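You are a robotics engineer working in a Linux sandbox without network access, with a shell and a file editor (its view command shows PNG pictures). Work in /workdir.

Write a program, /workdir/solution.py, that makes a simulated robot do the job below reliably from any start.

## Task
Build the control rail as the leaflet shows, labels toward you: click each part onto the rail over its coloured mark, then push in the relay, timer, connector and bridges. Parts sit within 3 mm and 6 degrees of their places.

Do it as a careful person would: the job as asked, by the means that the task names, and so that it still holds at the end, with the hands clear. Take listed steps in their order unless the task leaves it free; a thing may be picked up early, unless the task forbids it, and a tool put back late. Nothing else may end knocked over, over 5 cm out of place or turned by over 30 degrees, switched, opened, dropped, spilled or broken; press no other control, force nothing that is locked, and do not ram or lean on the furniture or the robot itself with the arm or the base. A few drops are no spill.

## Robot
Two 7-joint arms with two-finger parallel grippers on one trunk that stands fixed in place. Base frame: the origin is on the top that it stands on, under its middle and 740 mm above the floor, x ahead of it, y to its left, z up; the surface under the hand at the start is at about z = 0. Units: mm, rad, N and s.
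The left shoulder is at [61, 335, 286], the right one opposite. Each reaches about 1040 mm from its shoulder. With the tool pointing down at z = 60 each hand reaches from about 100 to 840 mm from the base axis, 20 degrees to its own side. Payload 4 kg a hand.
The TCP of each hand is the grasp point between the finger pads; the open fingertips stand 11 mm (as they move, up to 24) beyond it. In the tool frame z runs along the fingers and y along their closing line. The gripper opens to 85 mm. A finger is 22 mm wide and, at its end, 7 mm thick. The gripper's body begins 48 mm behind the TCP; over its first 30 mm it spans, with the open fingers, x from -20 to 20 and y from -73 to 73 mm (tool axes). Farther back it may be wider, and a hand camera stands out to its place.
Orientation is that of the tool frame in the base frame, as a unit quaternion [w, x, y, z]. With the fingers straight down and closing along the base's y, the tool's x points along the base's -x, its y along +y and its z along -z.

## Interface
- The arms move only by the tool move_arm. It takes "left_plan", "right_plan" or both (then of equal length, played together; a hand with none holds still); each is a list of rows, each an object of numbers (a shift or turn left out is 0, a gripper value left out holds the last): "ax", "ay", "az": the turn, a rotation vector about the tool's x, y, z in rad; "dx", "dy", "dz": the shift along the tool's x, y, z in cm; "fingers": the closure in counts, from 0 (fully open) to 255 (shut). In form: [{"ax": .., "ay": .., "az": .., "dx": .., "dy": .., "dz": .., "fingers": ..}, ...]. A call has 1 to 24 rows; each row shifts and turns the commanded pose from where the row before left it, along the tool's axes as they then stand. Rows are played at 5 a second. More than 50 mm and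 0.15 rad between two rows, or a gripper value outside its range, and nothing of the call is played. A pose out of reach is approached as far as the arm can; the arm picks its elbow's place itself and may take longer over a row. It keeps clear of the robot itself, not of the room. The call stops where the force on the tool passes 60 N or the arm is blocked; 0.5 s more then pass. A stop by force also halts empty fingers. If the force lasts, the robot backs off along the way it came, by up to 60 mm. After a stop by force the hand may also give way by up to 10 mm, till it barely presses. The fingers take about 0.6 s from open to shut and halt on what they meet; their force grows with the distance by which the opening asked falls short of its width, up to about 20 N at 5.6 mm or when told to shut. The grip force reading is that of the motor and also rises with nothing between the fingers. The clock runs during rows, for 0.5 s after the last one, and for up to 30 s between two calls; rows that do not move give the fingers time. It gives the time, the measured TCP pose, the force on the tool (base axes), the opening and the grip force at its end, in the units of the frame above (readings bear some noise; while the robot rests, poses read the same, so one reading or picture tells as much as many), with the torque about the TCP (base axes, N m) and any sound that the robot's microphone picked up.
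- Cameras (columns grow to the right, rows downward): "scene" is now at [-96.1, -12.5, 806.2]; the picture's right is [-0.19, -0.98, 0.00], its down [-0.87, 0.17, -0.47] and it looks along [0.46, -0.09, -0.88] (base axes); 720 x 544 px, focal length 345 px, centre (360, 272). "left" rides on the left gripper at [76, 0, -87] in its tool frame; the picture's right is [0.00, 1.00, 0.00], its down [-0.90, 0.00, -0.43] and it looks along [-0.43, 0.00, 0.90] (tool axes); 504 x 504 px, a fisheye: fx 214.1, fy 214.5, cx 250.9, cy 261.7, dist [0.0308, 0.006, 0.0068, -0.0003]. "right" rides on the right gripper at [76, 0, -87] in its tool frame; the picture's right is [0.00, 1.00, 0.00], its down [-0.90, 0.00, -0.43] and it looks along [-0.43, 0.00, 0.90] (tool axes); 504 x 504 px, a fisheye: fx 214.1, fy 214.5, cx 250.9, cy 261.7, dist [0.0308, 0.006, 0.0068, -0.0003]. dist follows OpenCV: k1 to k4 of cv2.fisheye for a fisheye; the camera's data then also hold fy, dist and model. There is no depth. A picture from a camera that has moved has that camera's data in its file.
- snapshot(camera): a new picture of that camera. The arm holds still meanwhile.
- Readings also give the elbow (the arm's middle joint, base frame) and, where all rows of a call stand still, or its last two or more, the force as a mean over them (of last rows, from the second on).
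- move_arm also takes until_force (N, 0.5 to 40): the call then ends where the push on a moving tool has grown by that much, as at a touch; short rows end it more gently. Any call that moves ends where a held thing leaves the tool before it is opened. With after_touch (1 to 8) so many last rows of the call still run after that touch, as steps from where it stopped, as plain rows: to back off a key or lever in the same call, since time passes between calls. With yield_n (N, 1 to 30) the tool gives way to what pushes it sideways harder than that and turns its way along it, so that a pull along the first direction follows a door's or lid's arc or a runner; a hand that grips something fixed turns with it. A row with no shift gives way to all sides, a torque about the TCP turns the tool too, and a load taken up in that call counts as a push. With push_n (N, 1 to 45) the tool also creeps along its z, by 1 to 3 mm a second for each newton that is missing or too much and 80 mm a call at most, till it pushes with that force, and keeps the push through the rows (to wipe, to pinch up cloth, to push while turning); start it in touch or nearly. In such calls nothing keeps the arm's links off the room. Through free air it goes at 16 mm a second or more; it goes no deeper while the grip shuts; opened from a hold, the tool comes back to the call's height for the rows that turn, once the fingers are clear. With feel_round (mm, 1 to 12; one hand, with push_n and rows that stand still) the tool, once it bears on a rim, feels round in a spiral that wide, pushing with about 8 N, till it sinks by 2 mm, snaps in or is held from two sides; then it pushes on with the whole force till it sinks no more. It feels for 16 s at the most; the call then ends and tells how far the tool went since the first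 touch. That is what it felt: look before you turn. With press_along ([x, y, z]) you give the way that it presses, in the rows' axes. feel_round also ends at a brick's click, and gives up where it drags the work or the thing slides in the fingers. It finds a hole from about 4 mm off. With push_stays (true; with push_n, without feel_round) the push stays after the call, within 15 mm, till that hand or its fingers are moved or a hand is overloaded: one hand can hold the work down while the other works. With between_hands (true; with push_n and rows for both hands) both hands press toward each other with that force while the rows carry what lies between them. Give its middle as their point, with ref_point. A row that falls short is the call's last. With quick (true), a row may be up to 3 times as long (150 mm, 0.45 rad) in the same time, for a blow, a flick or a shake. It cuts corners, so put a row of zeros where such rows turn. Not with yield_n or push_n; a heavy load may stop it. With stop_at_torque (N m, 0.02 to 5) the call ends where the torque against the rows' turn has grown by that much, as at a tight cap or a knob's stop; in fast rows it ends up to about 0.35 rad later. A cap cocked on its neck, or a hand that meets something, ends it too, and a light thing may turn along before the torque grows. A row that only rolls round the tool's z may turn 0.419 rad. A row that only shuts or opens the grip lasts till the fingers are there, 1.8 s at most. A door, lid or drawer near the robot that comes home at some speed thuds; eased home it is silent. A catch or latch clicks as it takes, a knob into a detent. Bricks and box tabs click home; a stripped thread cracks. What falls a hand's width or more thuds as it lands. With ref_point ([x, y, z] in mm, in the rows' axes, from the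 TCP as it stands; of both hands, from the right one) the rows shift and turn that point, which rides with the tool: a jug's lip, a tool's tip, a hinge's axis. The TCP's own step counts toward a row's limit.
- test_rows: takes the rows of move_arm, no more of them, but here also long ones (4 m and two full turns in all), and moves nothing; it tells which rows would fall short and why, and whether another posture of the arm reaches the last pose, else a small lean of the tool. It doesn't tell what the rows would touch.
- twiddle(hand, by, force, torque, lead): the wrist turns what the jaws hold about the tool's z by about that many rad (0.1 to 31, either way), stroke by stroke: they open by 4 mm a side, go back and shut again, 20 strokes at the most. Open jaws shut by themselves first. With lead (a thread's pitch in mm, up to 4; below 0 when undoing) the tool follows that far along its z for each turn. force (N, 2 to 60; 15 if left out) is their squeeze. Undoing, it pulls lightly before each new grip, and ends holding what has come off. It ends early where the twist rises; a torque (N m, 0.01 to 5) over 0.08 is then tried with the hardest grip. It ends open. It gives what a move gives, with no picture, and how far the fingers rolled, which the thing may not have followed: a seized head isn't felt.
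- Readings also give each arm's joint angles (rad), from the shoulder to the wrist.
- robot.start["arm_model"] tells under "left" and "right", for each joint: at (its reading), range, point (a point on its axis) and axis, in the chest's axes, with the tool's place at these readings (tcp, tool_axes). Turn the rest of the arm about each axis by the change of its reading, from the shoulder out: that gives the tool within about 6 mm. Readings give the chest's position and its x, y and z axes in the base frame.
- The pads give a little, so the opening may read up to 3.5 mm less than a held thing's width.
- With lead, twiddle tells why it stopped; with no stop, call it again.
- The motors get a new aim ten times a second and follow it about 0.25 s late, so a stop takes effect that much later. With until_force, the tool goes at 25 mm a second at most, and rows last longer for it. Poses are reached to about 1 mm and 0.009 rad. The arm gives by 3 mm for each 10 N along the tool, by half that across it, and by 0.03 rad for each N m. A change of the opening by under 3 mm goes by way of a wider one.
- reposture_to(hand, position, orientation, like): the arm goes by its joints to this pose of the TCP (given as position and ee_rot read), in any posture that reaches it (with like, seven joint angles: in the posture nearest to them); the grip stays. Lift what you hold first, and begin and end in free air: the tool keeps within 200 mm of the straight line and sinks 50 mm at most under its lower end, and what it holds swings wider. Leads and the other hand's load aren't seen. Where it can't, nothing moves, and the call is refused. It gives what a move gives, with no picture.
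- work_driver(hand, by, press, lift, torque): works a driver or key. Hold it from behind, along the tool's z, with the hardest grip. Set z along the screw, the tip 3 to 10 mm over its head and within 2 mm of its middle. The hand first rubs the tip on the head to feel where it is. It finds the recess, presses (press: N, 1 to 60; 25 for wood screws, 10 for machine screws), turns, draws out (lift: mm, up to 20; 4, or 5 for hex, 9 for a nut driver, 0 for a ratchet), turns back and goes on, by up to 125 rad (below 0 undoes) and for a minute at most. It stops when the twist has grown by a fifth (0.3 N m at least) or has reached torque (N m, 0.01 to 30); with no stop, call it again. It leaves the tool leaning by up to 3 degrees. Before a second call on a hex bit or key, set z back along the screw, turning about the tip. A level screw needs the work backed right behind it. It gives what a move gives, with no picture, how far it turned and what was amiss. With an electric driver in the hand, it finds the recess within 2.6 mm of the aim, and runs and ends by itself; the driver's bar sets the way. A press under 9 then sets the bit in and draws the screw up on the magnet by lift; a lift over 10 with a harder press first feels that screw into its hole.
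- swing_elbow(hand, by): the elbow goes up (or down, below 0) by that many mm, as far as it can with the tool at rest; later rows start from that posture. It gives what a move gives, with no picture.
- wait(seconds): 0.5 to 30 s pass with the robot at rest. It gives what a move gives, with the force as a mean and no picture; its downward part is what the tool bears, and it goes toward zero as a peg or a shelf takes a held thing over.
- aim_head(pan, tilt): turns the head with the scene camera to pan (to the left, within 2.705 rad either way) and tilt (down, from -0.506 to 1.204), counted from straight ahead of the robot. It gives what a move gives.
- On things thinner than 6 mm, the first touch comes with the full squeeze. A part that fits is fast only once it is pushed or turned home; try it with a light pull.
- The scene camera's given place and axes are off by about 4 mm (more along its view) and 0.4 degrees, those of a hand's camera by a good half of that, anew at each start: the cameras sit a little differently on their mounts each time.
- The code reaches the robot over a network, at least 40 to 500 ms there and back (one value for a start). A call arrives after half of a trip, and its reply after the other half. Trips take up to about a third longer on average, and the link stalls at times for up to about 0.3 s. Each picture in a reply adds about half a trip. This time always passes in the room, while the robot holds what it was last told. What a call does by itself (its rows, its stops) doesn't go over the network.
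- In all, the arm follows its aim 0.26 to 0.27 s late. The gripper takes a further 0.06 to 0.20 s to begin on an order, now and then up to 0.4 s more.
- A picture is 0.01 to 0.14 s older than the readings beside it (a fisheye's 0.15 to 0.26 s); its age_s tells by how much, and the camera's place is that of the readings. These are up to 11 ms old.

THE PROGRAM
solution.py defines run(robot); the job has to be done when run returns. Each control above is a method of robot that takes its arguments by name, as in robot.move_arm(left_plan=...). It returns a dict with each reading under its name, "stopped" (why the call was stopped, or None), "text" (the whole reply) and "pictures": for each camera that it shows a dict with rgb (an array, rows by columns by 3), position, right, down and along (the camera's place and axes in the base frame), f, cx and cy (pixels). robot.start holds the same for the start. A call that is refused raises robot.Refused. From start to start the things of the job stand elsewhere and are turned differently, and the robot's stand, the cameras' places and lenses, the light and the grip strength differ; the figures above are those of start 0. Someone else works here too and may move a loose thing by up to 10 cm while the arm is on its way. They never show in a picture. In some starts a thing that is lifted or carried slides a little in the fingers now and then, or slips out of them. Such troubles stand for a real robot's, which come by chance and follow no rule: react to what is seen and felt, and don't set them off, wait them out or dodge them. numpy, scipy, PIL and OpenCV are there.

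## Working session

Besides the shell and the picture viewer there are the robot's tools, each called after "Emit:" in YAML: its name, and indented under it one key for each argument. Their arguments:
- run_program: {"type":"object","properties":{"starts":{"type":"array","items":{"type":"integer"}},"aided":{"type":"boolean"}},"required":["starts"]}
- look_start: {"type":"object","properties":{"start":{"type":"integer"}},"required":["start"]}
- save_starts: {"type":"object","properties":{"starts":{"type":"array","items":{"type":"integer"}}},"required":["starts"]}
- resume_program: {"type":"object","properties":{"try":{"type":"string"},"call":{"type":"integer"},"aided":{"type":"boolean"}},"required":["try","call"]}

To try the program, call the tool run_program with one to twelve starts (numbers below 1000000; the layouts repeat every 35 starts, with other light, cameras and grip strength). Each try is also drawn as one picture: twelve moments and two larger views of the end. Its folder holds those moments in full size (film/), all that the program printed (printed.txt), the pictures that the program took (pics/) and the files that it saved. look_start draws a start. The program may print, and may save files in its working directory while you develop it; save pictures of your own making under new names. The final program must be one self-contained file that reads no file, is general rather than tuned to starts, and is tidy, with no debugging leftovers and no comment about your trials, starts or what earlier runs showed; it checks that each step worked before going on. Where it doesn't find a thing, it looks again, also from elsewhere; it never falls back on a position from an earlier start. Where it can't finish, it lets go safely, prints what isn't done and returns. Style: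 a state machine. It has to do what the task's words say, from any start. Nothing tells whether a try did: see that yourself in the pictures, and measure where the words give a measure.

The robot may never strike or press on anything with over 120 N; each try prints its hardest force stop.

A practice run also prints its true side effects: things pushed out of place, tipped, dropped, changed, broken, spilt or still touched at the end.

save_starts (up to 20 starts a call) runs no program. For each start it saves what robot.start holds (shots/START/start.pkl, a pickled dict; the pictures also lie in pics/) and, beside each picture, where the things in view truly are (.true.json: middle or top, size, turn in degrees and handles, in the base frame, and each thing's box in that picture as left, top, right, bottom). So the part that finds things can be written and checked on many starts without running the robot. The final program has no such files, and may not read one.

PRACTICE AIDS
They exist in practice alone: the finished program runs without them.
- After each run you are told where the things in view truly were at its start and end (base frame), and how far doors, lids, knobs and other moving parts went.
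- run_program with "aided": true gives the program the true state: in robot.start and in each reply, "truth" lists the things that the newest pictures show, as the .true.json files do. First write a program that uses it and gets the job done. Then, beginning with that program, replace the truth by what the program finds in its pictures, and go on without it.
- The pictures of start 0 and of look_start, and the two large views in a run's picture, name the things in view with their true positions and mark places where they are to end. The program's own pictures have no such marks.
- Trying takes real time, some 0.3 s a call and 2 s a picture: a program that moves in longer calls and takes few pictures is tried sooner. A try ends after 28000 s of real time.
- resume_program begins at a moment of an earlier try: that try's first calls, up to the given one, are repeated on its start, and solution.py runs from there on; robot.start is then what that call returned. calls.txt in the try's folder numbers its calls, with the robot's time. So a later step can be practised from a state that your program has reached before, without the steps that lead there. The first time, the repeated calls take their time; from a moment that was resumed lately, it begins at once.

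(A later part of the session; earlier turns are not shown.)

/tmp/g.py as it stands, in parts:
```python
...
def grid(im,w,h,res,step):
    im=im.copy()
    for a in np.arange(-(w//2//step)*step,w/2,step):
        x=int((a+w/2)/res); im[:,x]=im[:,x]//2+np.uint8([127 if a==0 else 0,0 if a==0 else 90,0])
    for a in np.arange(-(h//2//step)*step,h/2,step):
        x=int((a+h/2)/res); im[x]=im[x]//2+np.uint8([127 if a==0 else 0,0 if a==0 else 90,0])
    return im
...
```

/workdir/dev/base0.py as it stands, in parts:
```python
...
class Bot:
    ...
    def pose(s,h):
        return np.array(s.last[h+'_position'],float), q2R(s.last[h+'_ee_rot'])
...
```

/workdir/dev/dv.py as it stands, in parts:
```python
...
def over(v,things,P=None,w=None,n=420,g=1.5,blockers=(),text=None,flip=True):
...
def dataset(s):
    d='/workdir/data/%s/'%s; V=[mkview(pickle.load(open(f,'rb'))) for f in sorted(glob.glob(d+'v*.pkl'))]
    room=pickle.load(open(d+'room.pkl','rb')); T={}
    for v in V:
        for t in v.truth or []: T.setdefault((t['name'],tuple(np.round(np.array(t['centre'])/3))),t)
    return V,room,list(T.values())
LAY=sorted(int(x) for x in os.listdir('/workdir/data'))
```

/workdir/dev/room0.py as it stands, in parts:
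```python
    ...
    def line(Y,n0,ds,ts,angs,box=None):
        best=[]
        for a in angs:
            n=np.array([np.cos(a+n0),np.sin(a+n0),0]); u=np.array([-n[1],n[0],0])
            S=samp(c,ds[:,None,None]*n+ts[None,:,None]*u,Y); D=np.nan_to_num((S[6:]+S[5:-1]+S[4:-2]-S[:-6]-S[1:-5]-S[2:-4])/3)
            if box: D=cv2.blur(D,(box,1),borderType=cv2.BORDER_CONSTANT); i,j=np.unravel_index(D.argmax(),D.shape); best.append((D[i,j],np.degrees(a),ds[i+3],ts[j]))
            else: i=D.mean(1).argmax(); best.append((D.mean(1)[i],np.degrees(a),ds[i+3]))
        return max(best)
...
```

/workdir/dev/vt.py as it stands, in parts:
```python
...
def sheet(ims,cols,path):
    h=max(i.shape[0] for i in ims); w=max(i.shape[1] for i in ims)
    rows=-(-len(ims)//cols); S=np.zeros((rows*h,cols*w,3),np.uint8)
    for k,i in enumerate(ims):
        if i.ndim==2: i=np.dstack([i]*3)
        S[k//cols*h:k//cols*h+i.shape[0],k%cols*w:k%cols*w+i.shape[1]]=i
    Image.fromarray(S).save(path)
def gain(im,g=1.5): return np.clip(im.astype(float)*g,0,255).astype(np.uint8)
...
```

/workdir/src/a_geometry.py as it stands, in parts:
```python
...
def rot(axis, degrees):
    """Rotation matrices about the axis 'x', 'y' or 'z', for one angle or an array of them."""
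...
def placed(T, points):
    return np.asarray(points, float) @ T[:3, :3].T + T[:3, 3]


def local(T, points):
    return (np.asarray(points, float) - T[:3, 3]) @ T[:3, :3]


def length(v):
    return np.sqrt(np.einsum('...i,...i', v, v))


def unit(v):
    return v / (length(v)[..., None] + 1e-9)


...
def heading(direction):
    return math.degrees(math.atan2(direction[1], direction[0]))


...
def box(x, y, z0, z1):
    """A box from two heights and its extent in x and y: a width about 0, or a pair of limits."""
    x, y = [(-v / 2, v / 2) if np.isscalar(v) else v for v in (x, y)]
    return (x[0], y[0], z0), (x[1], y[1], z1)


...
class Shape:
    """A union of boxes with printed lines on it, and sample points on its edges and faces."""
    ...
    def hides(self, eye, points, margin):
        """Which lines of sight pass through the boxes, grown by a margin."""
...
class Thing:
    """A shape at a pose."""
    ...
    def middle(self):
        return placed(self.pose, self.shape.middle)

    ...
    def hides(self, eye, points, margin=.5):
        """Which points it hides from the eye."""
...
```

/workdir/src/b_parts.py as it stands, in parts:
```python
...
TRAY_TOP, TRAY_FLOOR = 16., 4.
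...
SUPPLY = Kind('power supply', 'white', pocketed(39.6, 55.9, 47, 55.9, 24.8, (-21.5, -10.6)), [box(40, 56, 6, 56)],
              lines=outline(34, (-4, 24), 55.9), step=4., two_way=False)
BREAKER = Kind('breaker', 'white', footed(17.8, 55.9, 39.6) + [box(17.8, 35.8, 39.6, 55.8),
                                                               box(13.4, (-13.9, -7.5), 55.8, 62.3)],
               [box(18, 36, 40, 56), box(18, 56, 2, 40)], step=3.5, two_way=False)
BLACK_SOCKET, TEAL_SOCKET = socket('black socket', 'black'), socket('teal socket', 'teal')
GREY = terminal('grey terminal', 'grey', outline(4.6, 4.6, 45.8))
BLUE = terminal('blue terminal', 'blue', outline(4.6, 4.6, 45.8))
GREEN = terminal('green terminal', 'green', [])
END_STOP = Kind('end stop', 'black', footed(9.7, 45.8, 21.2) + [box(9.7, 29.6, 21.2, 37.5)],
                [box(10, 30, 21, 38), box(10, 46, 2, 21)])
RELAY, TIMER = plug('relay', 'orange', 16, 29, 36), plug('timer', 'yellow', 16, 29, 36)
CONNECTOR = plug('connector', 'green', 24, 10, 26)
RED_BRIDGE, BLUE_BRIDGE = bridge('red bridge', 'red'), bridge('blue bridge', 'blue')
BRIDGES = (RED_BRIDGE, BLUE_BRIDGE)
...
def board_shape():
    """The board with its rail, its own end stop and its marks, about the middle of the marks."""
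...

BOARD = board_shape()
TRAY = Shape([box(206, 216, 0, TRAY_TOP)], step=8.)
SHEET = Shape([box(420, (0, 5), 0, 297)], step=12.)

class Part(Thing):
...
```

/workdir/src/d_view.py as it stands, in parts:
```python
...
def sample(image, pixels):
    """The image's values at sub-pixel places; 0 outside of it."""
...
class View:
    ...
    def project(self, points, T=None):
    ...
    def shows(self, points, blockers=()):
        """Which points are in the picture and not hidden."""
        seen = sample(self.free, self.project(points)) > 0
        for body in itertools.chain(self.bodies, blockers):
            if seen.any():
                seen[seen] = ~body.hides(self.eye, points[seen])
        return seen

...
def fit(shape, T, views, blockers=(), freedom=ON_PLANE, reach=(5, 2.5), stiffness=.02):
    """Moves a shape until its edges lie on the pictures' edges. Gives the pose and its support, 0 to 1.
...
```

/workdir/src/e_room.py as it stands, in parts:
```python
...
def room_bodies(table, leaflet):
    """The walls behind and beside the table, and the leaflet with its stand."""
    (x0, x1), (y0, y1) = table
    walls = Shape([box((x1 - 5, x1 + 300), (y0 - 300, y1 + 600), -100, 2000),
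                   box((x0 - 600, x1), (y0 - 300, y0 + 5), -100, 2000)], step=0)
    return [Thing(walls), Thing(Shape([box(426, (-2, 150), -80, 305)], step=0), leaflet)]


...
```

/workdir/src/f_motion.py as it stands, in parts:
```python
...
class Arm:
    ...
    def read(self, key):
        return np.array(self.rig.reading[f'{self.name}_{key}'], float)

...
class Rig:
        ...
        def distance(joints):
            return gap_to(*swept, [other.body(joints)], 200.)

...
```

```bash
cd /workdir; cat >> dev/dv.py <<'E'
def rect(v,T,w,h,res,z=0):
    P=placed(T,grid(np.arange(-w/2,w/2,res)+res/2,np.arange(-h/2,h/2,res)+res/2,z)); px=v.project(P).astype(np.float32)
    return np.ascontiguousarray(cv2.remap(v.rgb,px[...,0],px[...,1],cv2.INTER_CUBIC).transpose(1,0,2)[::-1])
def nearest(V,P,n=3):
    P=np.array(P,float); c=[v for v in V if v.shows(P+np.array([[0,0,0],[15,15,0],[-15,15,0],[15,-15,0],[-15,-15,0.]])).all()]
    return sorted(c,key=lambda v:length(v.eye-P)+length((v.eye-P)[:2]))[:n]
E
cat > /tmp/t6.py <<'E'
exec(open('/workdir/dev/dv.py').read())
ims=[]
for s in (0,10,27):
    V,room,T=dataset(s)
    for t in sorted(room['trays'],key=lambda t:-t[1,3]):
        t,q=fit(TRAY,t,nearest(V,t[:3,3],5),reach=(8,5,2.5)); print(s,t[:3,3],heading(t[:3,1]),q)
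        v=nearest(V,t[:3,3])[0]; im=gain(rect(v,t,240,240,.5,16),1.8)
        for k in range(-100,101,20):
            cv2.line(im,(240+2*k,0),(240+2*k,8),(255,255,0)); cv2.line(im,(0,240+2*k),(8,240+2*k),(255,255,0))
        ims.append(im)
sheet(ims[::2]+ims[1::2],3,'/workdir/v/a.png')
E
python3 /tmp/t6.py
```

```text
0 [344.35 215.11   0.  ] -0.131498765862042 0.4900583458548049
0 [ 343.48 -365.4     0.  ] 0.20196666682807132 0.43723330641316716
10 [342.85 214.89   0.  ] -0.07623178157413603 0.42742663108843165
10 [ 353.26 -348.03    0.  ] -3.9872337206493205 0.35459516868535557
27 [343.4  214.37   0.  ] -0.09158000929173546 0.39712630304790647
27 [ 339.2  -363.44    0.  ] 0.40853134483977804 0.2538970036003802
```

View /workdir/v/a.png

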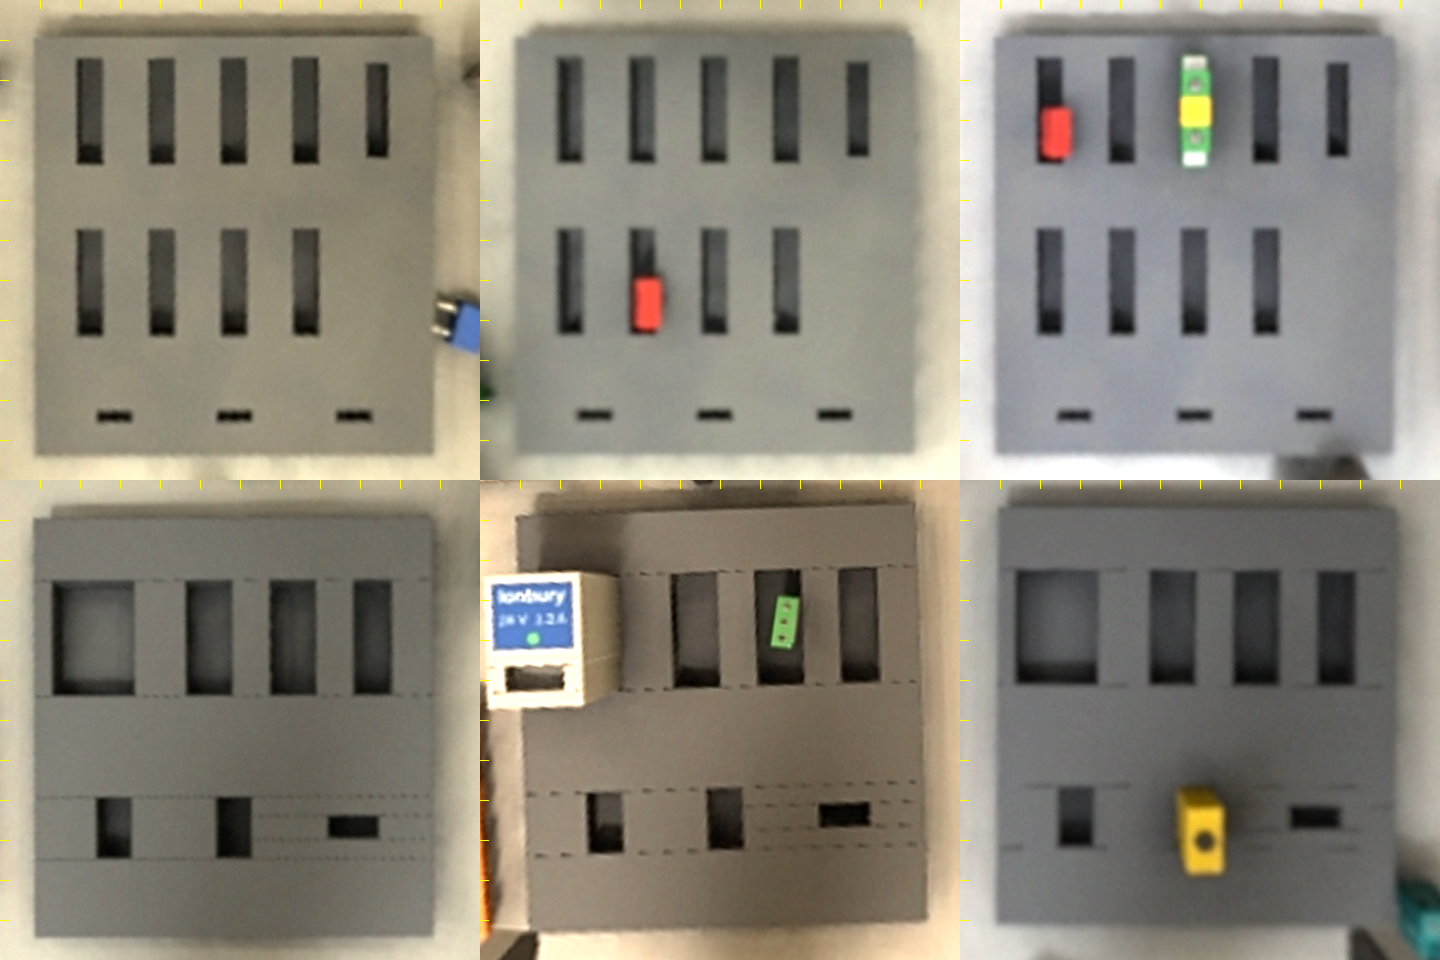

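```bash
cd /workdir; python3 - <<'E'
p='src/b_parts.py'; s=open(p).read()
s=s.replace('''BOARD = board_shape()
TRAY = Shape([box(206, 216, 0, TRAY_TOP)], step=8.)
''','''def tray_shape(pockets):
    """A tray with pockets, each given by its middle and its size."""
    holes = sorted((x - w / 2, x + w / 2, y - d / 2, y + d / 2) for x, y, w, d in pockets)
    levels = sorted({-105, 105} | {y for hole in holes for y in hole[2:]})
    boxes = [box(200, 210, 0, TRAY_FLOOR)]
    for band in zip(levels, levels[1:]):
        walls = [-100] + [x for hole in holes if hole[2] < np.mean(band) < hole[3] for x in hole[:2]] + [100]
        boxes += [box(span, band, TRAY_FLOOR, TRAY_TOP) for span in zip(walls[::2], walls[1::2])]
    return Shape(boxes, step=6.)


BOARD = board_shape()
TRAYS = [tray_shape([(x, y, 13, 53) for x in (-72, -36, 0, 36) for y in (67.3, -18.5)] + [(72, 67.3, 11, 47)]
                    + [(x, -85.5, 17, 5) for x in (-60, 0, 60)]),
         tray_shape([(x, 44.5, w, 57) for x, w in ((-70, 41), (-12, 23), (30, 23), (69.5, 19))]
                    + [(-60, -50, 17, 30), (0, -50, 17, 30), (60, -50, 25, 11)])]
''')
open(p,'w').write(s)
E
cat >> dev/dv.py <<'E'
NAMES={'power supply':SUPPLY,'circuit breaker':BREAKER,'black relay socket':BLACK_SOCKET,'teal timer socket':TEAL_SOCKET,'grey rail terminal':GREY,'blue rail terminal':BLUE,'green rail terminal':GREEN,'end stop':END_STOP,'orange relay':RELAY,'yellow timer':TIMER,'green connector':CONNECTOR,'red bridge':RED_BRIDGE,'blue bridge':BLUE_BRIDGE}
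def true_part(t):
    k=NAMES.get(t['name'])
    if k is None: return None
    R=rot('z',t['yaw'])
    if t['tilt']>5: R=R@(rot('x',90) if k in BRIDGES else rot('y',90))
    return Part(k,pose(t['centre'],R)@pose((0,0,-t['size'][2]/2)))
E
cat > /tmp/t6.py <<'E'
exec(open('/workdir/dev/dv.py').read())
print([ (len(t.lo),len(t.points)) for t in TRAYS])
ims=[]
for s in LAY:
    V,room,T=dataset(s); o=[]; res=[]
    for t in sorted(room['trays'],key=lambda t:-t[1,3]):
        t0=time.time(); vs=nearest(V,t[:3,3],3)
        r=[fit(sh,t,vs,reach=(12,8,5,2.5)) for sh in TRAYS]; k=int(np.argmax([q for _,q in r])); t2=r[k][0]
        o.append('%s %.1f %d %.2f/%.2f %.1fs'%((t2-room['board_right'])[:2,3],heading(t2[:3,1]),k,r[0][1],r[1][1],time.time()-t0)); res.append((k,t2))
        if s in (0,22,30): ims.append(over(vs[0],Thing(TRAYS[k],t2),n=500,w=260))
    print(s,*o,sep='   '); room['trays2']=res; pickle.dump(room,open('/workdir/data/%d/room.pkl'%s,'wb'))
sheet(ims[::2]+ims[1::2],3,'/workdir/v/a.png')
E
python3 /tmp/t6.py
```

```text
[(30, 862), (19, 662)]
0   [ 31.31 293.41] 0.0 0 0.74/0.29 0.4s   [  30.11 -287.15] 0.4 1 0.18/0.61 0.5s
2   [ 30.03 285.15] 0.2 0 0.70/0.34 0.3s   [  30.   -286.79] -0.1 1 0.21/0.63 0.3s
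3   [ 29.56 293.99] -0.1 0 0.71/0.31 0.2s   [  19.14 -279.02] 1.3 1 0.21/0.74 0.2s
5   [ 31.65 292.56] -0.3 0 0.66/0.27 0.3s   [  30.55 -287.48] -0.0 1 0.29/0.74 0.3s
8   [ 30.07 292.62] -0.3 0 0.71/0.33 0.2s   [  36.07 -282.  ] -1.2 1 0.15/0.65 0.2s
10   [ 31.06 292.37] 0.1 0 0.67/0.26 0.2s   [  44.26 -274.63] -2.3 1 0.25/0.68 0.2s
13   [ 30.86 294.  ] -0.2 0 0.68/0.30 0.2s   [  31.61 -282.21] 2.5 1 0.27/0.72 0.2s
19   [ 31.66 292.72] 0.3 0 0.71/0.29 0.2s   [  30.9  -287.01] -0.3 1 0.17/0.63 0.2s
21   [ 29.4  292.68] 0.2 0 0.74/0.33 0.4s   [  30.2  -286.83] -0.1 1 0.18/0.65 0.4s
22   [ 29.76 293.52] 0.1 0 0.75/0.33 0.2s   [  43.66 -306.54] 5.4 1 0.20/0.35 0.3s
23   [ 31.5 293.5] -0.1 0 0.61/0.19 0.3s   [  30.39 -287.2 ] 0.2 1 0.25/0.68 0.3s
26   [ 29.47 292.33] 0.1 0 0.68/0.32 0.3s   [  30.48 -287.15] 0.2 1 0.22/0.74 0.2s
27   [ 30.92 292.01] 0.1 0 0.63/0.23 0.2s   [  30.64 -287.2 ] 0.1 1 0.17/0.59 0.2s
30   [ 66.9  257.17] -0.0 0 0.21/0.16 0.2s   [  30.25 -287.4 ] -0.0 1 0.25/0.67 0.3s
31   [ 30.29 292.94] 0.3 0 0.62/0.27 0.2s   [  51.66 -283.01] -1.3 1 0.19/0.67 0.2s
```

View /workdir/v/a.png

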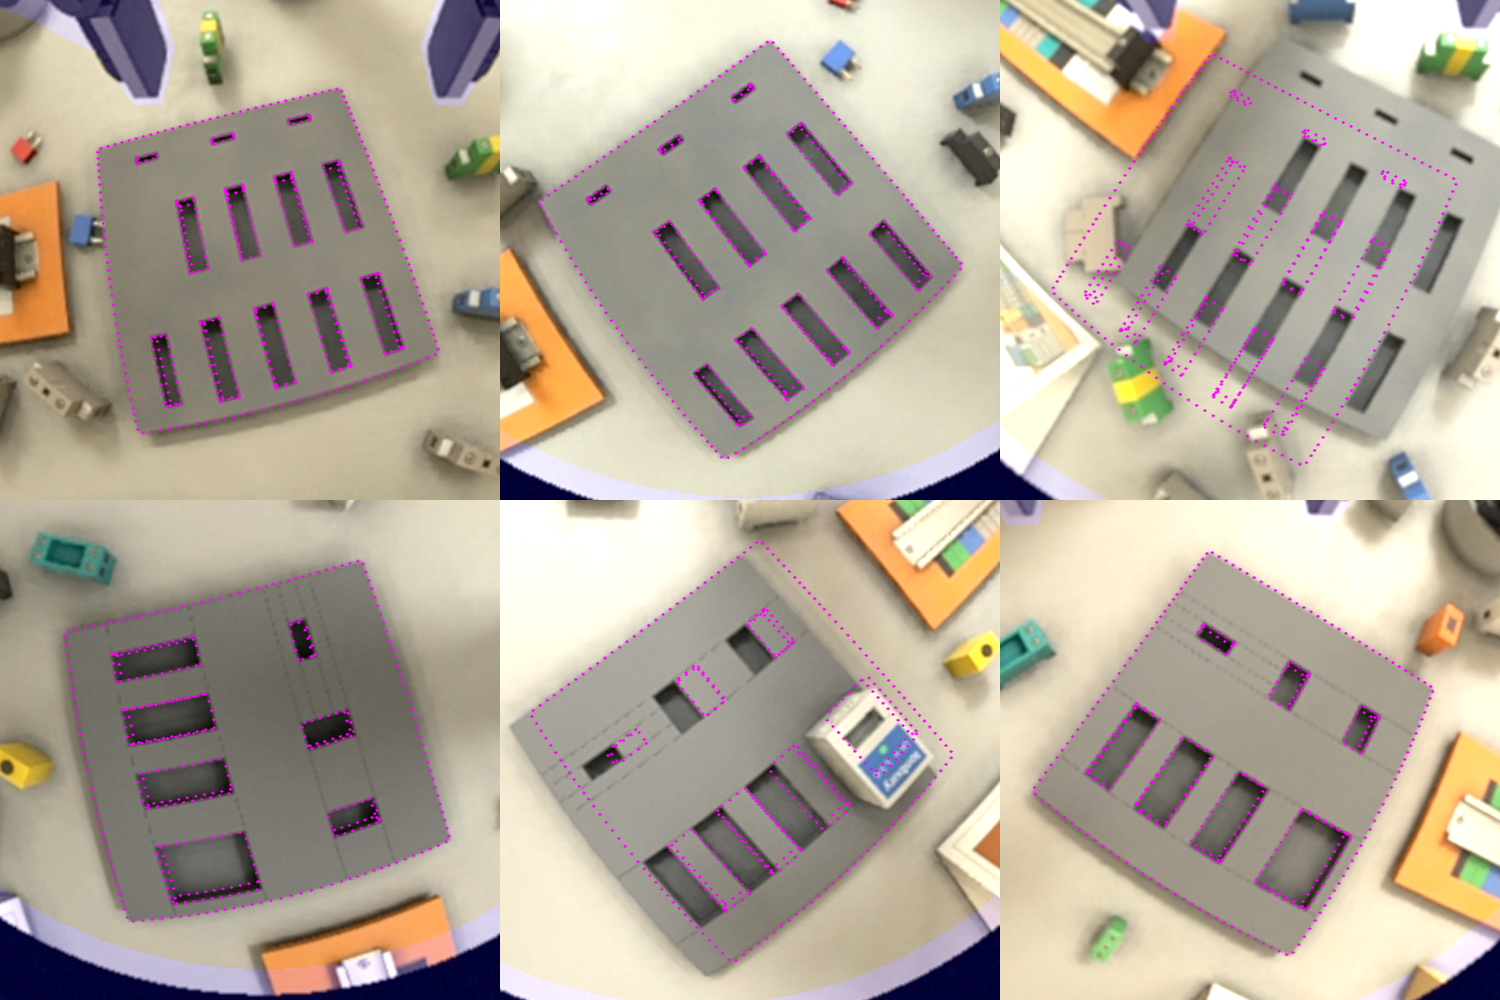

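```bash
cd /workdir; cat > /tmp/t7.py <<'E'
exec(open('/workdir/dev/dv.py').read())
import collections
S=collections.defaultdict(list); rng=np.random.default_rng(0)
for s in LAY:
    V,room,T=dataset(s); parts=[p for p in map(true_part,T) if p and abs(p.pose[2,2])>.9 or p and p.kind in BRIDGES and p.middle[2]<6]
    fixed=[Thing(BOARD,room['board_right'])]+[Thing(TRAYS[k],t) for k,t in room['trays2']]; tb=room['table']
    G=grid(np.arange(tb[0,0]+20,tb[0,1]-20,20),np.arange(tb[1,0]+20,tb[1,1]-20,20),.1).reshape(-1,3); rb=room_bodies(tb,room['leaflet'])[1:]
    for b in fixed+rb: G=G[b.distance(G)>15]
    for v in V:
        g=G[length((G-v.eye)[:,:2])<350]; g=g[v.shows(g,rb)]
        v.log=np.log(v.rgb.astype(np.float32)+6); v.g=g; v.gc=sample(v.log,v.project(g)); v.white=np.median(v.gc,0)
        S['table'].append(v.gc[rng.integers(len(g),size=30)]-v.white)
    print(s,[np.exp(np.median([v.white for v in V if v.name==a],0)).round() for a in('left','right')])
    for p in parts+fixed[1:]:
        for v in nearest(V,p.middle,2):
            sh=p.shape; k=~sh.hides(local(p.pose,v.eye),sh.skin+.2*sh.normals,0)&((unit(local(p.pose,v.eye)-sh.skin)*sh.normals).sum(1)>.35)
            P=placed(p.pose,sh.skin[k]); P=P[v.shows(P,[q for q in parts if q is not p])]
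            c=sample(v.log,v.project(P))-v.white
            if len(c): S[p.kind.name if hasattr(p,'kind') else 'tray'].append(c[rng.integers(len(c),size=30)])
ims=[]
for k,c in S.items():
    c=np.concatenate(c); f=np.c_[c[:,0]-c[:,1],c[:,2]-c[:,1],c.mean(1)]
    print('%-15s'%k,len(c),*[np.percentile(f[:,i],[5,25,50,75,95]) for i in range(3)])
    im=np.zeros((300,300,3),np.uint8)+255; cv2.line(im,(150,0),(150,300),(200,200,200)); cv2.line(im,(0,150),(300,150),(200,200,200))
    for x,col in zip(f,np.clip(np.exp(c)*150,0,255)): cv2.circle(im,(int(150+x[0]*90),int(150-x[1]*90)),1,tuple(map(int,col)),-1)
    cv2.putText(im,k,(3,14),0,.5,(0,0,0)); ims.append(im)
sheet(ims,4,'/workdir/v/a.png')
E
python3 /tmp/t7.py
```

```text
0 [array([136., 127., 104.], dtype=float32), array([133., 127., 111.], dtype=float32)]
2 [array([141., 134., 119.], dtype=float32), array([133., 124., 108.], dtype=float32)]
3 [array([168., 153., 136.], dtype=float32), array([185., 166., 147.], dtype=float32)]
5 [array([144., 134., 119.], dtype=float32), array([147., 135., 118.], dtype=float32)]
8 [array([161., 154., 137.], dtype=float32), array([145., 140., 123.], dtype=float32)]
10 [array([153., 148., 130.], dtype=float32), array([153., 136., 112.], dtype=float32)]
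13 [array([144., 135., 126.], dtype=float32), array([127., 124., 116.], dtype=float32)]
19 [array([130., 126., 111.], dtype=float32), array([145., 142., 128.], dtype=float32)]
21 [array([186., 173., 153.], dtype=float32), array([154., 149., 133.], dtype=float32)]
22 [array([152., 148., 129.], dtype=float32), array([166., 159., 142.], dtype=float32)]
23 [array([135., 131., 119.], dtype=float32), array([128., 124., 109.], dtype=float32)]
26 [array([144., 134., 121.], dtype=float32), array([138., 131., 117.], dtype=float32)]
27 [array([132., 129., 126.], dtype=float32), array([122., 119., 112.], dtype=float32)]
30 [array([186., 180., 160.], dtype=float32), array([168., 156., 130.], dtype=float32)]
31 [array([159., 157., 147.], dtype=float32), array([142., 141., 131.], dtype=float32)]
table           10320 [-0.02 -0.01 -0.    0.01  0.03] [-0.06 -0.01  0.    0.01  0.03] [-0.58 -0.14  0.    0.08  0.2 ]
red bridge      1440 [0.03 0.6  0.85 0.97 1.08] [-0.14 -0.09 -0.05 -0.02  0.03] [-1.16 -0.7  -0.5  -0.33 -0.04]
blue bridge     840 [-0.45 -0.37 -0.3  -0.19  0.03] [-0.07  0.4   0.53  0.59  0.63] [-1.04 -0.54 -0.42 -0.28 -0.09]
power supply    900 [-0.49 -0.21 -0.02  0.    0.03] [-0.07 -0.01  0.02  0.32  0.56] [-0.8  -0.46 -0.21  0.04  0.23]
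breaker         870 [-0.02 -0.    0.01  0.02  0.05] [-0.08 -0.05 -0.01  0.02  0.03] [-1.02 -0.33 -0.1   0.13  0.38]
black socket    840 [-0.02 -0.    0.02  0.04  0.07] [-0.09 -0.04 -0.    0.03  0.06] [-2.25 -1.56 -1.21 -0.97 -0.54]
teal socket     840 [-1.37 -0.9  -0.71 -0.58 -0.38] [-0.02  0.02  0.04  0.06  0.08] [-1.65 -1.07 -0.68 -0.45 -0.19]
grey terminal   3480 [-0.01  0.03  0.04  0.05  0.07] [-0.09 -0.06 -0.04 -0.02  0.02] [-0.89 -0.44 -0.21 -0.09  0.14]
blue terminal   1800 [-0.39 -0.33 -0.27 -0.18 -0.02] [0.05 0.3  0.39 0.45 0.49] [-1.21 -0.77 -0.43 -0.27  0.19]
green terminal  1800 [-0.61 -0.48 -0.32 -0.02  0.13] [-1.23 -0.68 -0.48 -0.35 -0.01] [-1.16 -0.76 -0.48 -0.18  0.13]
end stop        900 [-0.03 -0.01  0.01  0.02  0.05] [-0.06 -0.02  0.01  0.04  0.06] [-1.6  -1.25 -1.   -0.75 -0.24]
tray            1800 [-0.05 -0.04 -0.03 -0.02  0.  ] [-0.    0.04  0.06  0.07  0.09] [-1.64 -0.65 -0.48 -0.39 -0.31]
relay           60 [0.27 0.49 0.59 0.62 0.64] [-0.83 -0.75 -0.65 -0.43 -0.11] [-1.13 -0.8  -0.73 -0.58  0.3 ]
timer           60 [0.12 0.15 0.16 0.18 0.18] [-1.58 -1.43 -1.32 -0.99 -0.49] [-0.62 -0.52 -0.46 -0.21 -0.12]
```

View /workdir/v/a.png

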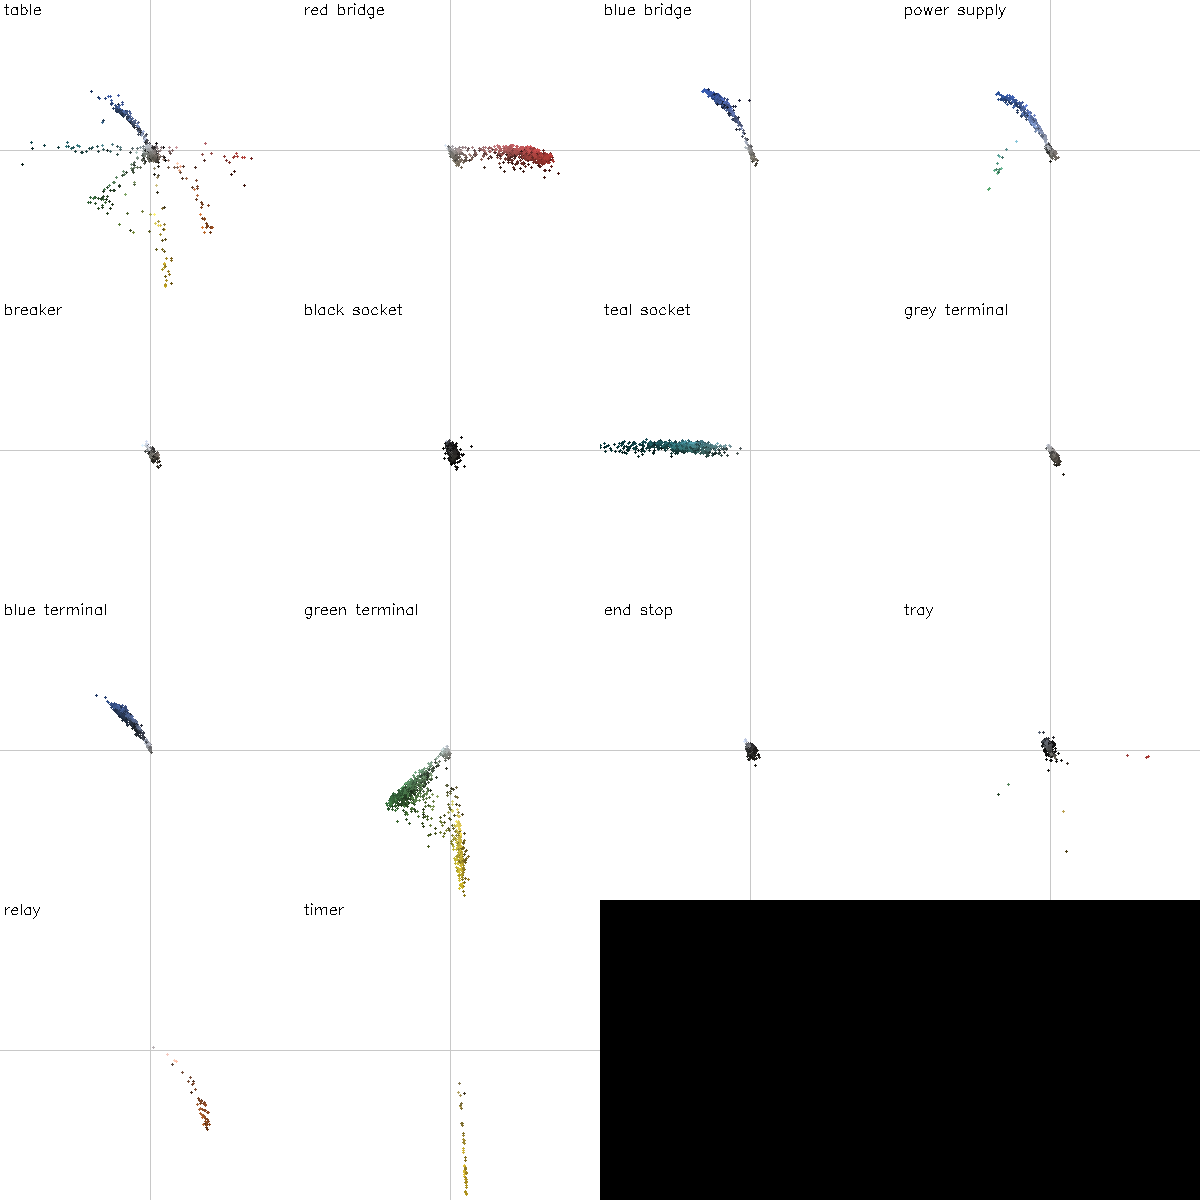

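```bash
cd /workdir; cat > /tmp/t8.py <<'E'
exec(open('/workdir/dev/dv.py').read())
best={}
for s in LAY:
    V,room,T=dataset(s)
    for p in map(true_part,T):
        if p and abs(p.pose[2,2])>.9:
            for v in nearest(V,p.middle,1):
                d=length(v.eye-p.middle)+1.5*length((v.eye-p.middle)[:2]); best.setdefault(p.kind.name,[]).append((d,s,v,p,nearest(V,p.middle,3)))
ims=[]
for k,l in best.items():
    for d,s,v,p,vs in sorted(l,key=lambda x:x[0])[:2]:
        T,q=fit(p.shape,p.pose,vs); top=p.kind.holds[0][1,2]
        im=gain(rect(v,T,44,76,.2,top),1.4)
        for j in range(-30,31,10): cv2.line(im,(0,190+5*j),(8,190+5*j),(255,0,255)); cv2.line(im,(110+5*j,0),(110+5*j,8),(255,0,255))
        ims.append(im); print(k,s,round(d),(T-p.pose)[:3,3],'%.2f'%q)
sheet(ims,7,'/workdir/v/a.png')
E
python3 /tmp/t8.py
```

```text
power supply 23 305 [0.18 0.13 0.  ] 0.62
power supply 3 306 [ 0.05 -0.4   0.  ] 0.74
breaker 23 299 [-0.57 -0.54  0.  ] 0.63
breaker 31 305 [0.4  0.73 0.  ] 0.60
black socket 13 297 [-0.09 -0.22  0.  ] 0.68
black socket 30 339 [-0.45 -0.27  0.  ] 0.62
teal socket 26 362 [1.2  0.64 0.  ] 0.65
teal socket 5 368 [-0.62 -0.47  0.  ] 0.69
grey terminal 2 279 [ 0.42 -0.12  0.  ] 0.45
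grey terminal 5 285 [-0.41 -1.12  0.  ] 0.52
blue terminal 19 274 [-0.31 -0.49  0.  ] 0.60
blue terminal 8 302 [-0.24 -0.56  0.  ] 0.59
green terminal 27 266 [ 0.2 -0.6  0. ] 0.60
green terminal 13 268 [ 0.19 -0.33  0.  ] 0.63
end stop 5 292 [-0.31 -0.37  0.  ] 0.56
end stop 19 310 [-0.81 -0.63  0.  ] 0.54
relay 2 466 [-0.17 -0.25  0.  ] 0.68
timer 2 624 [-0.18 -0.21  0.  ] 0.67
```

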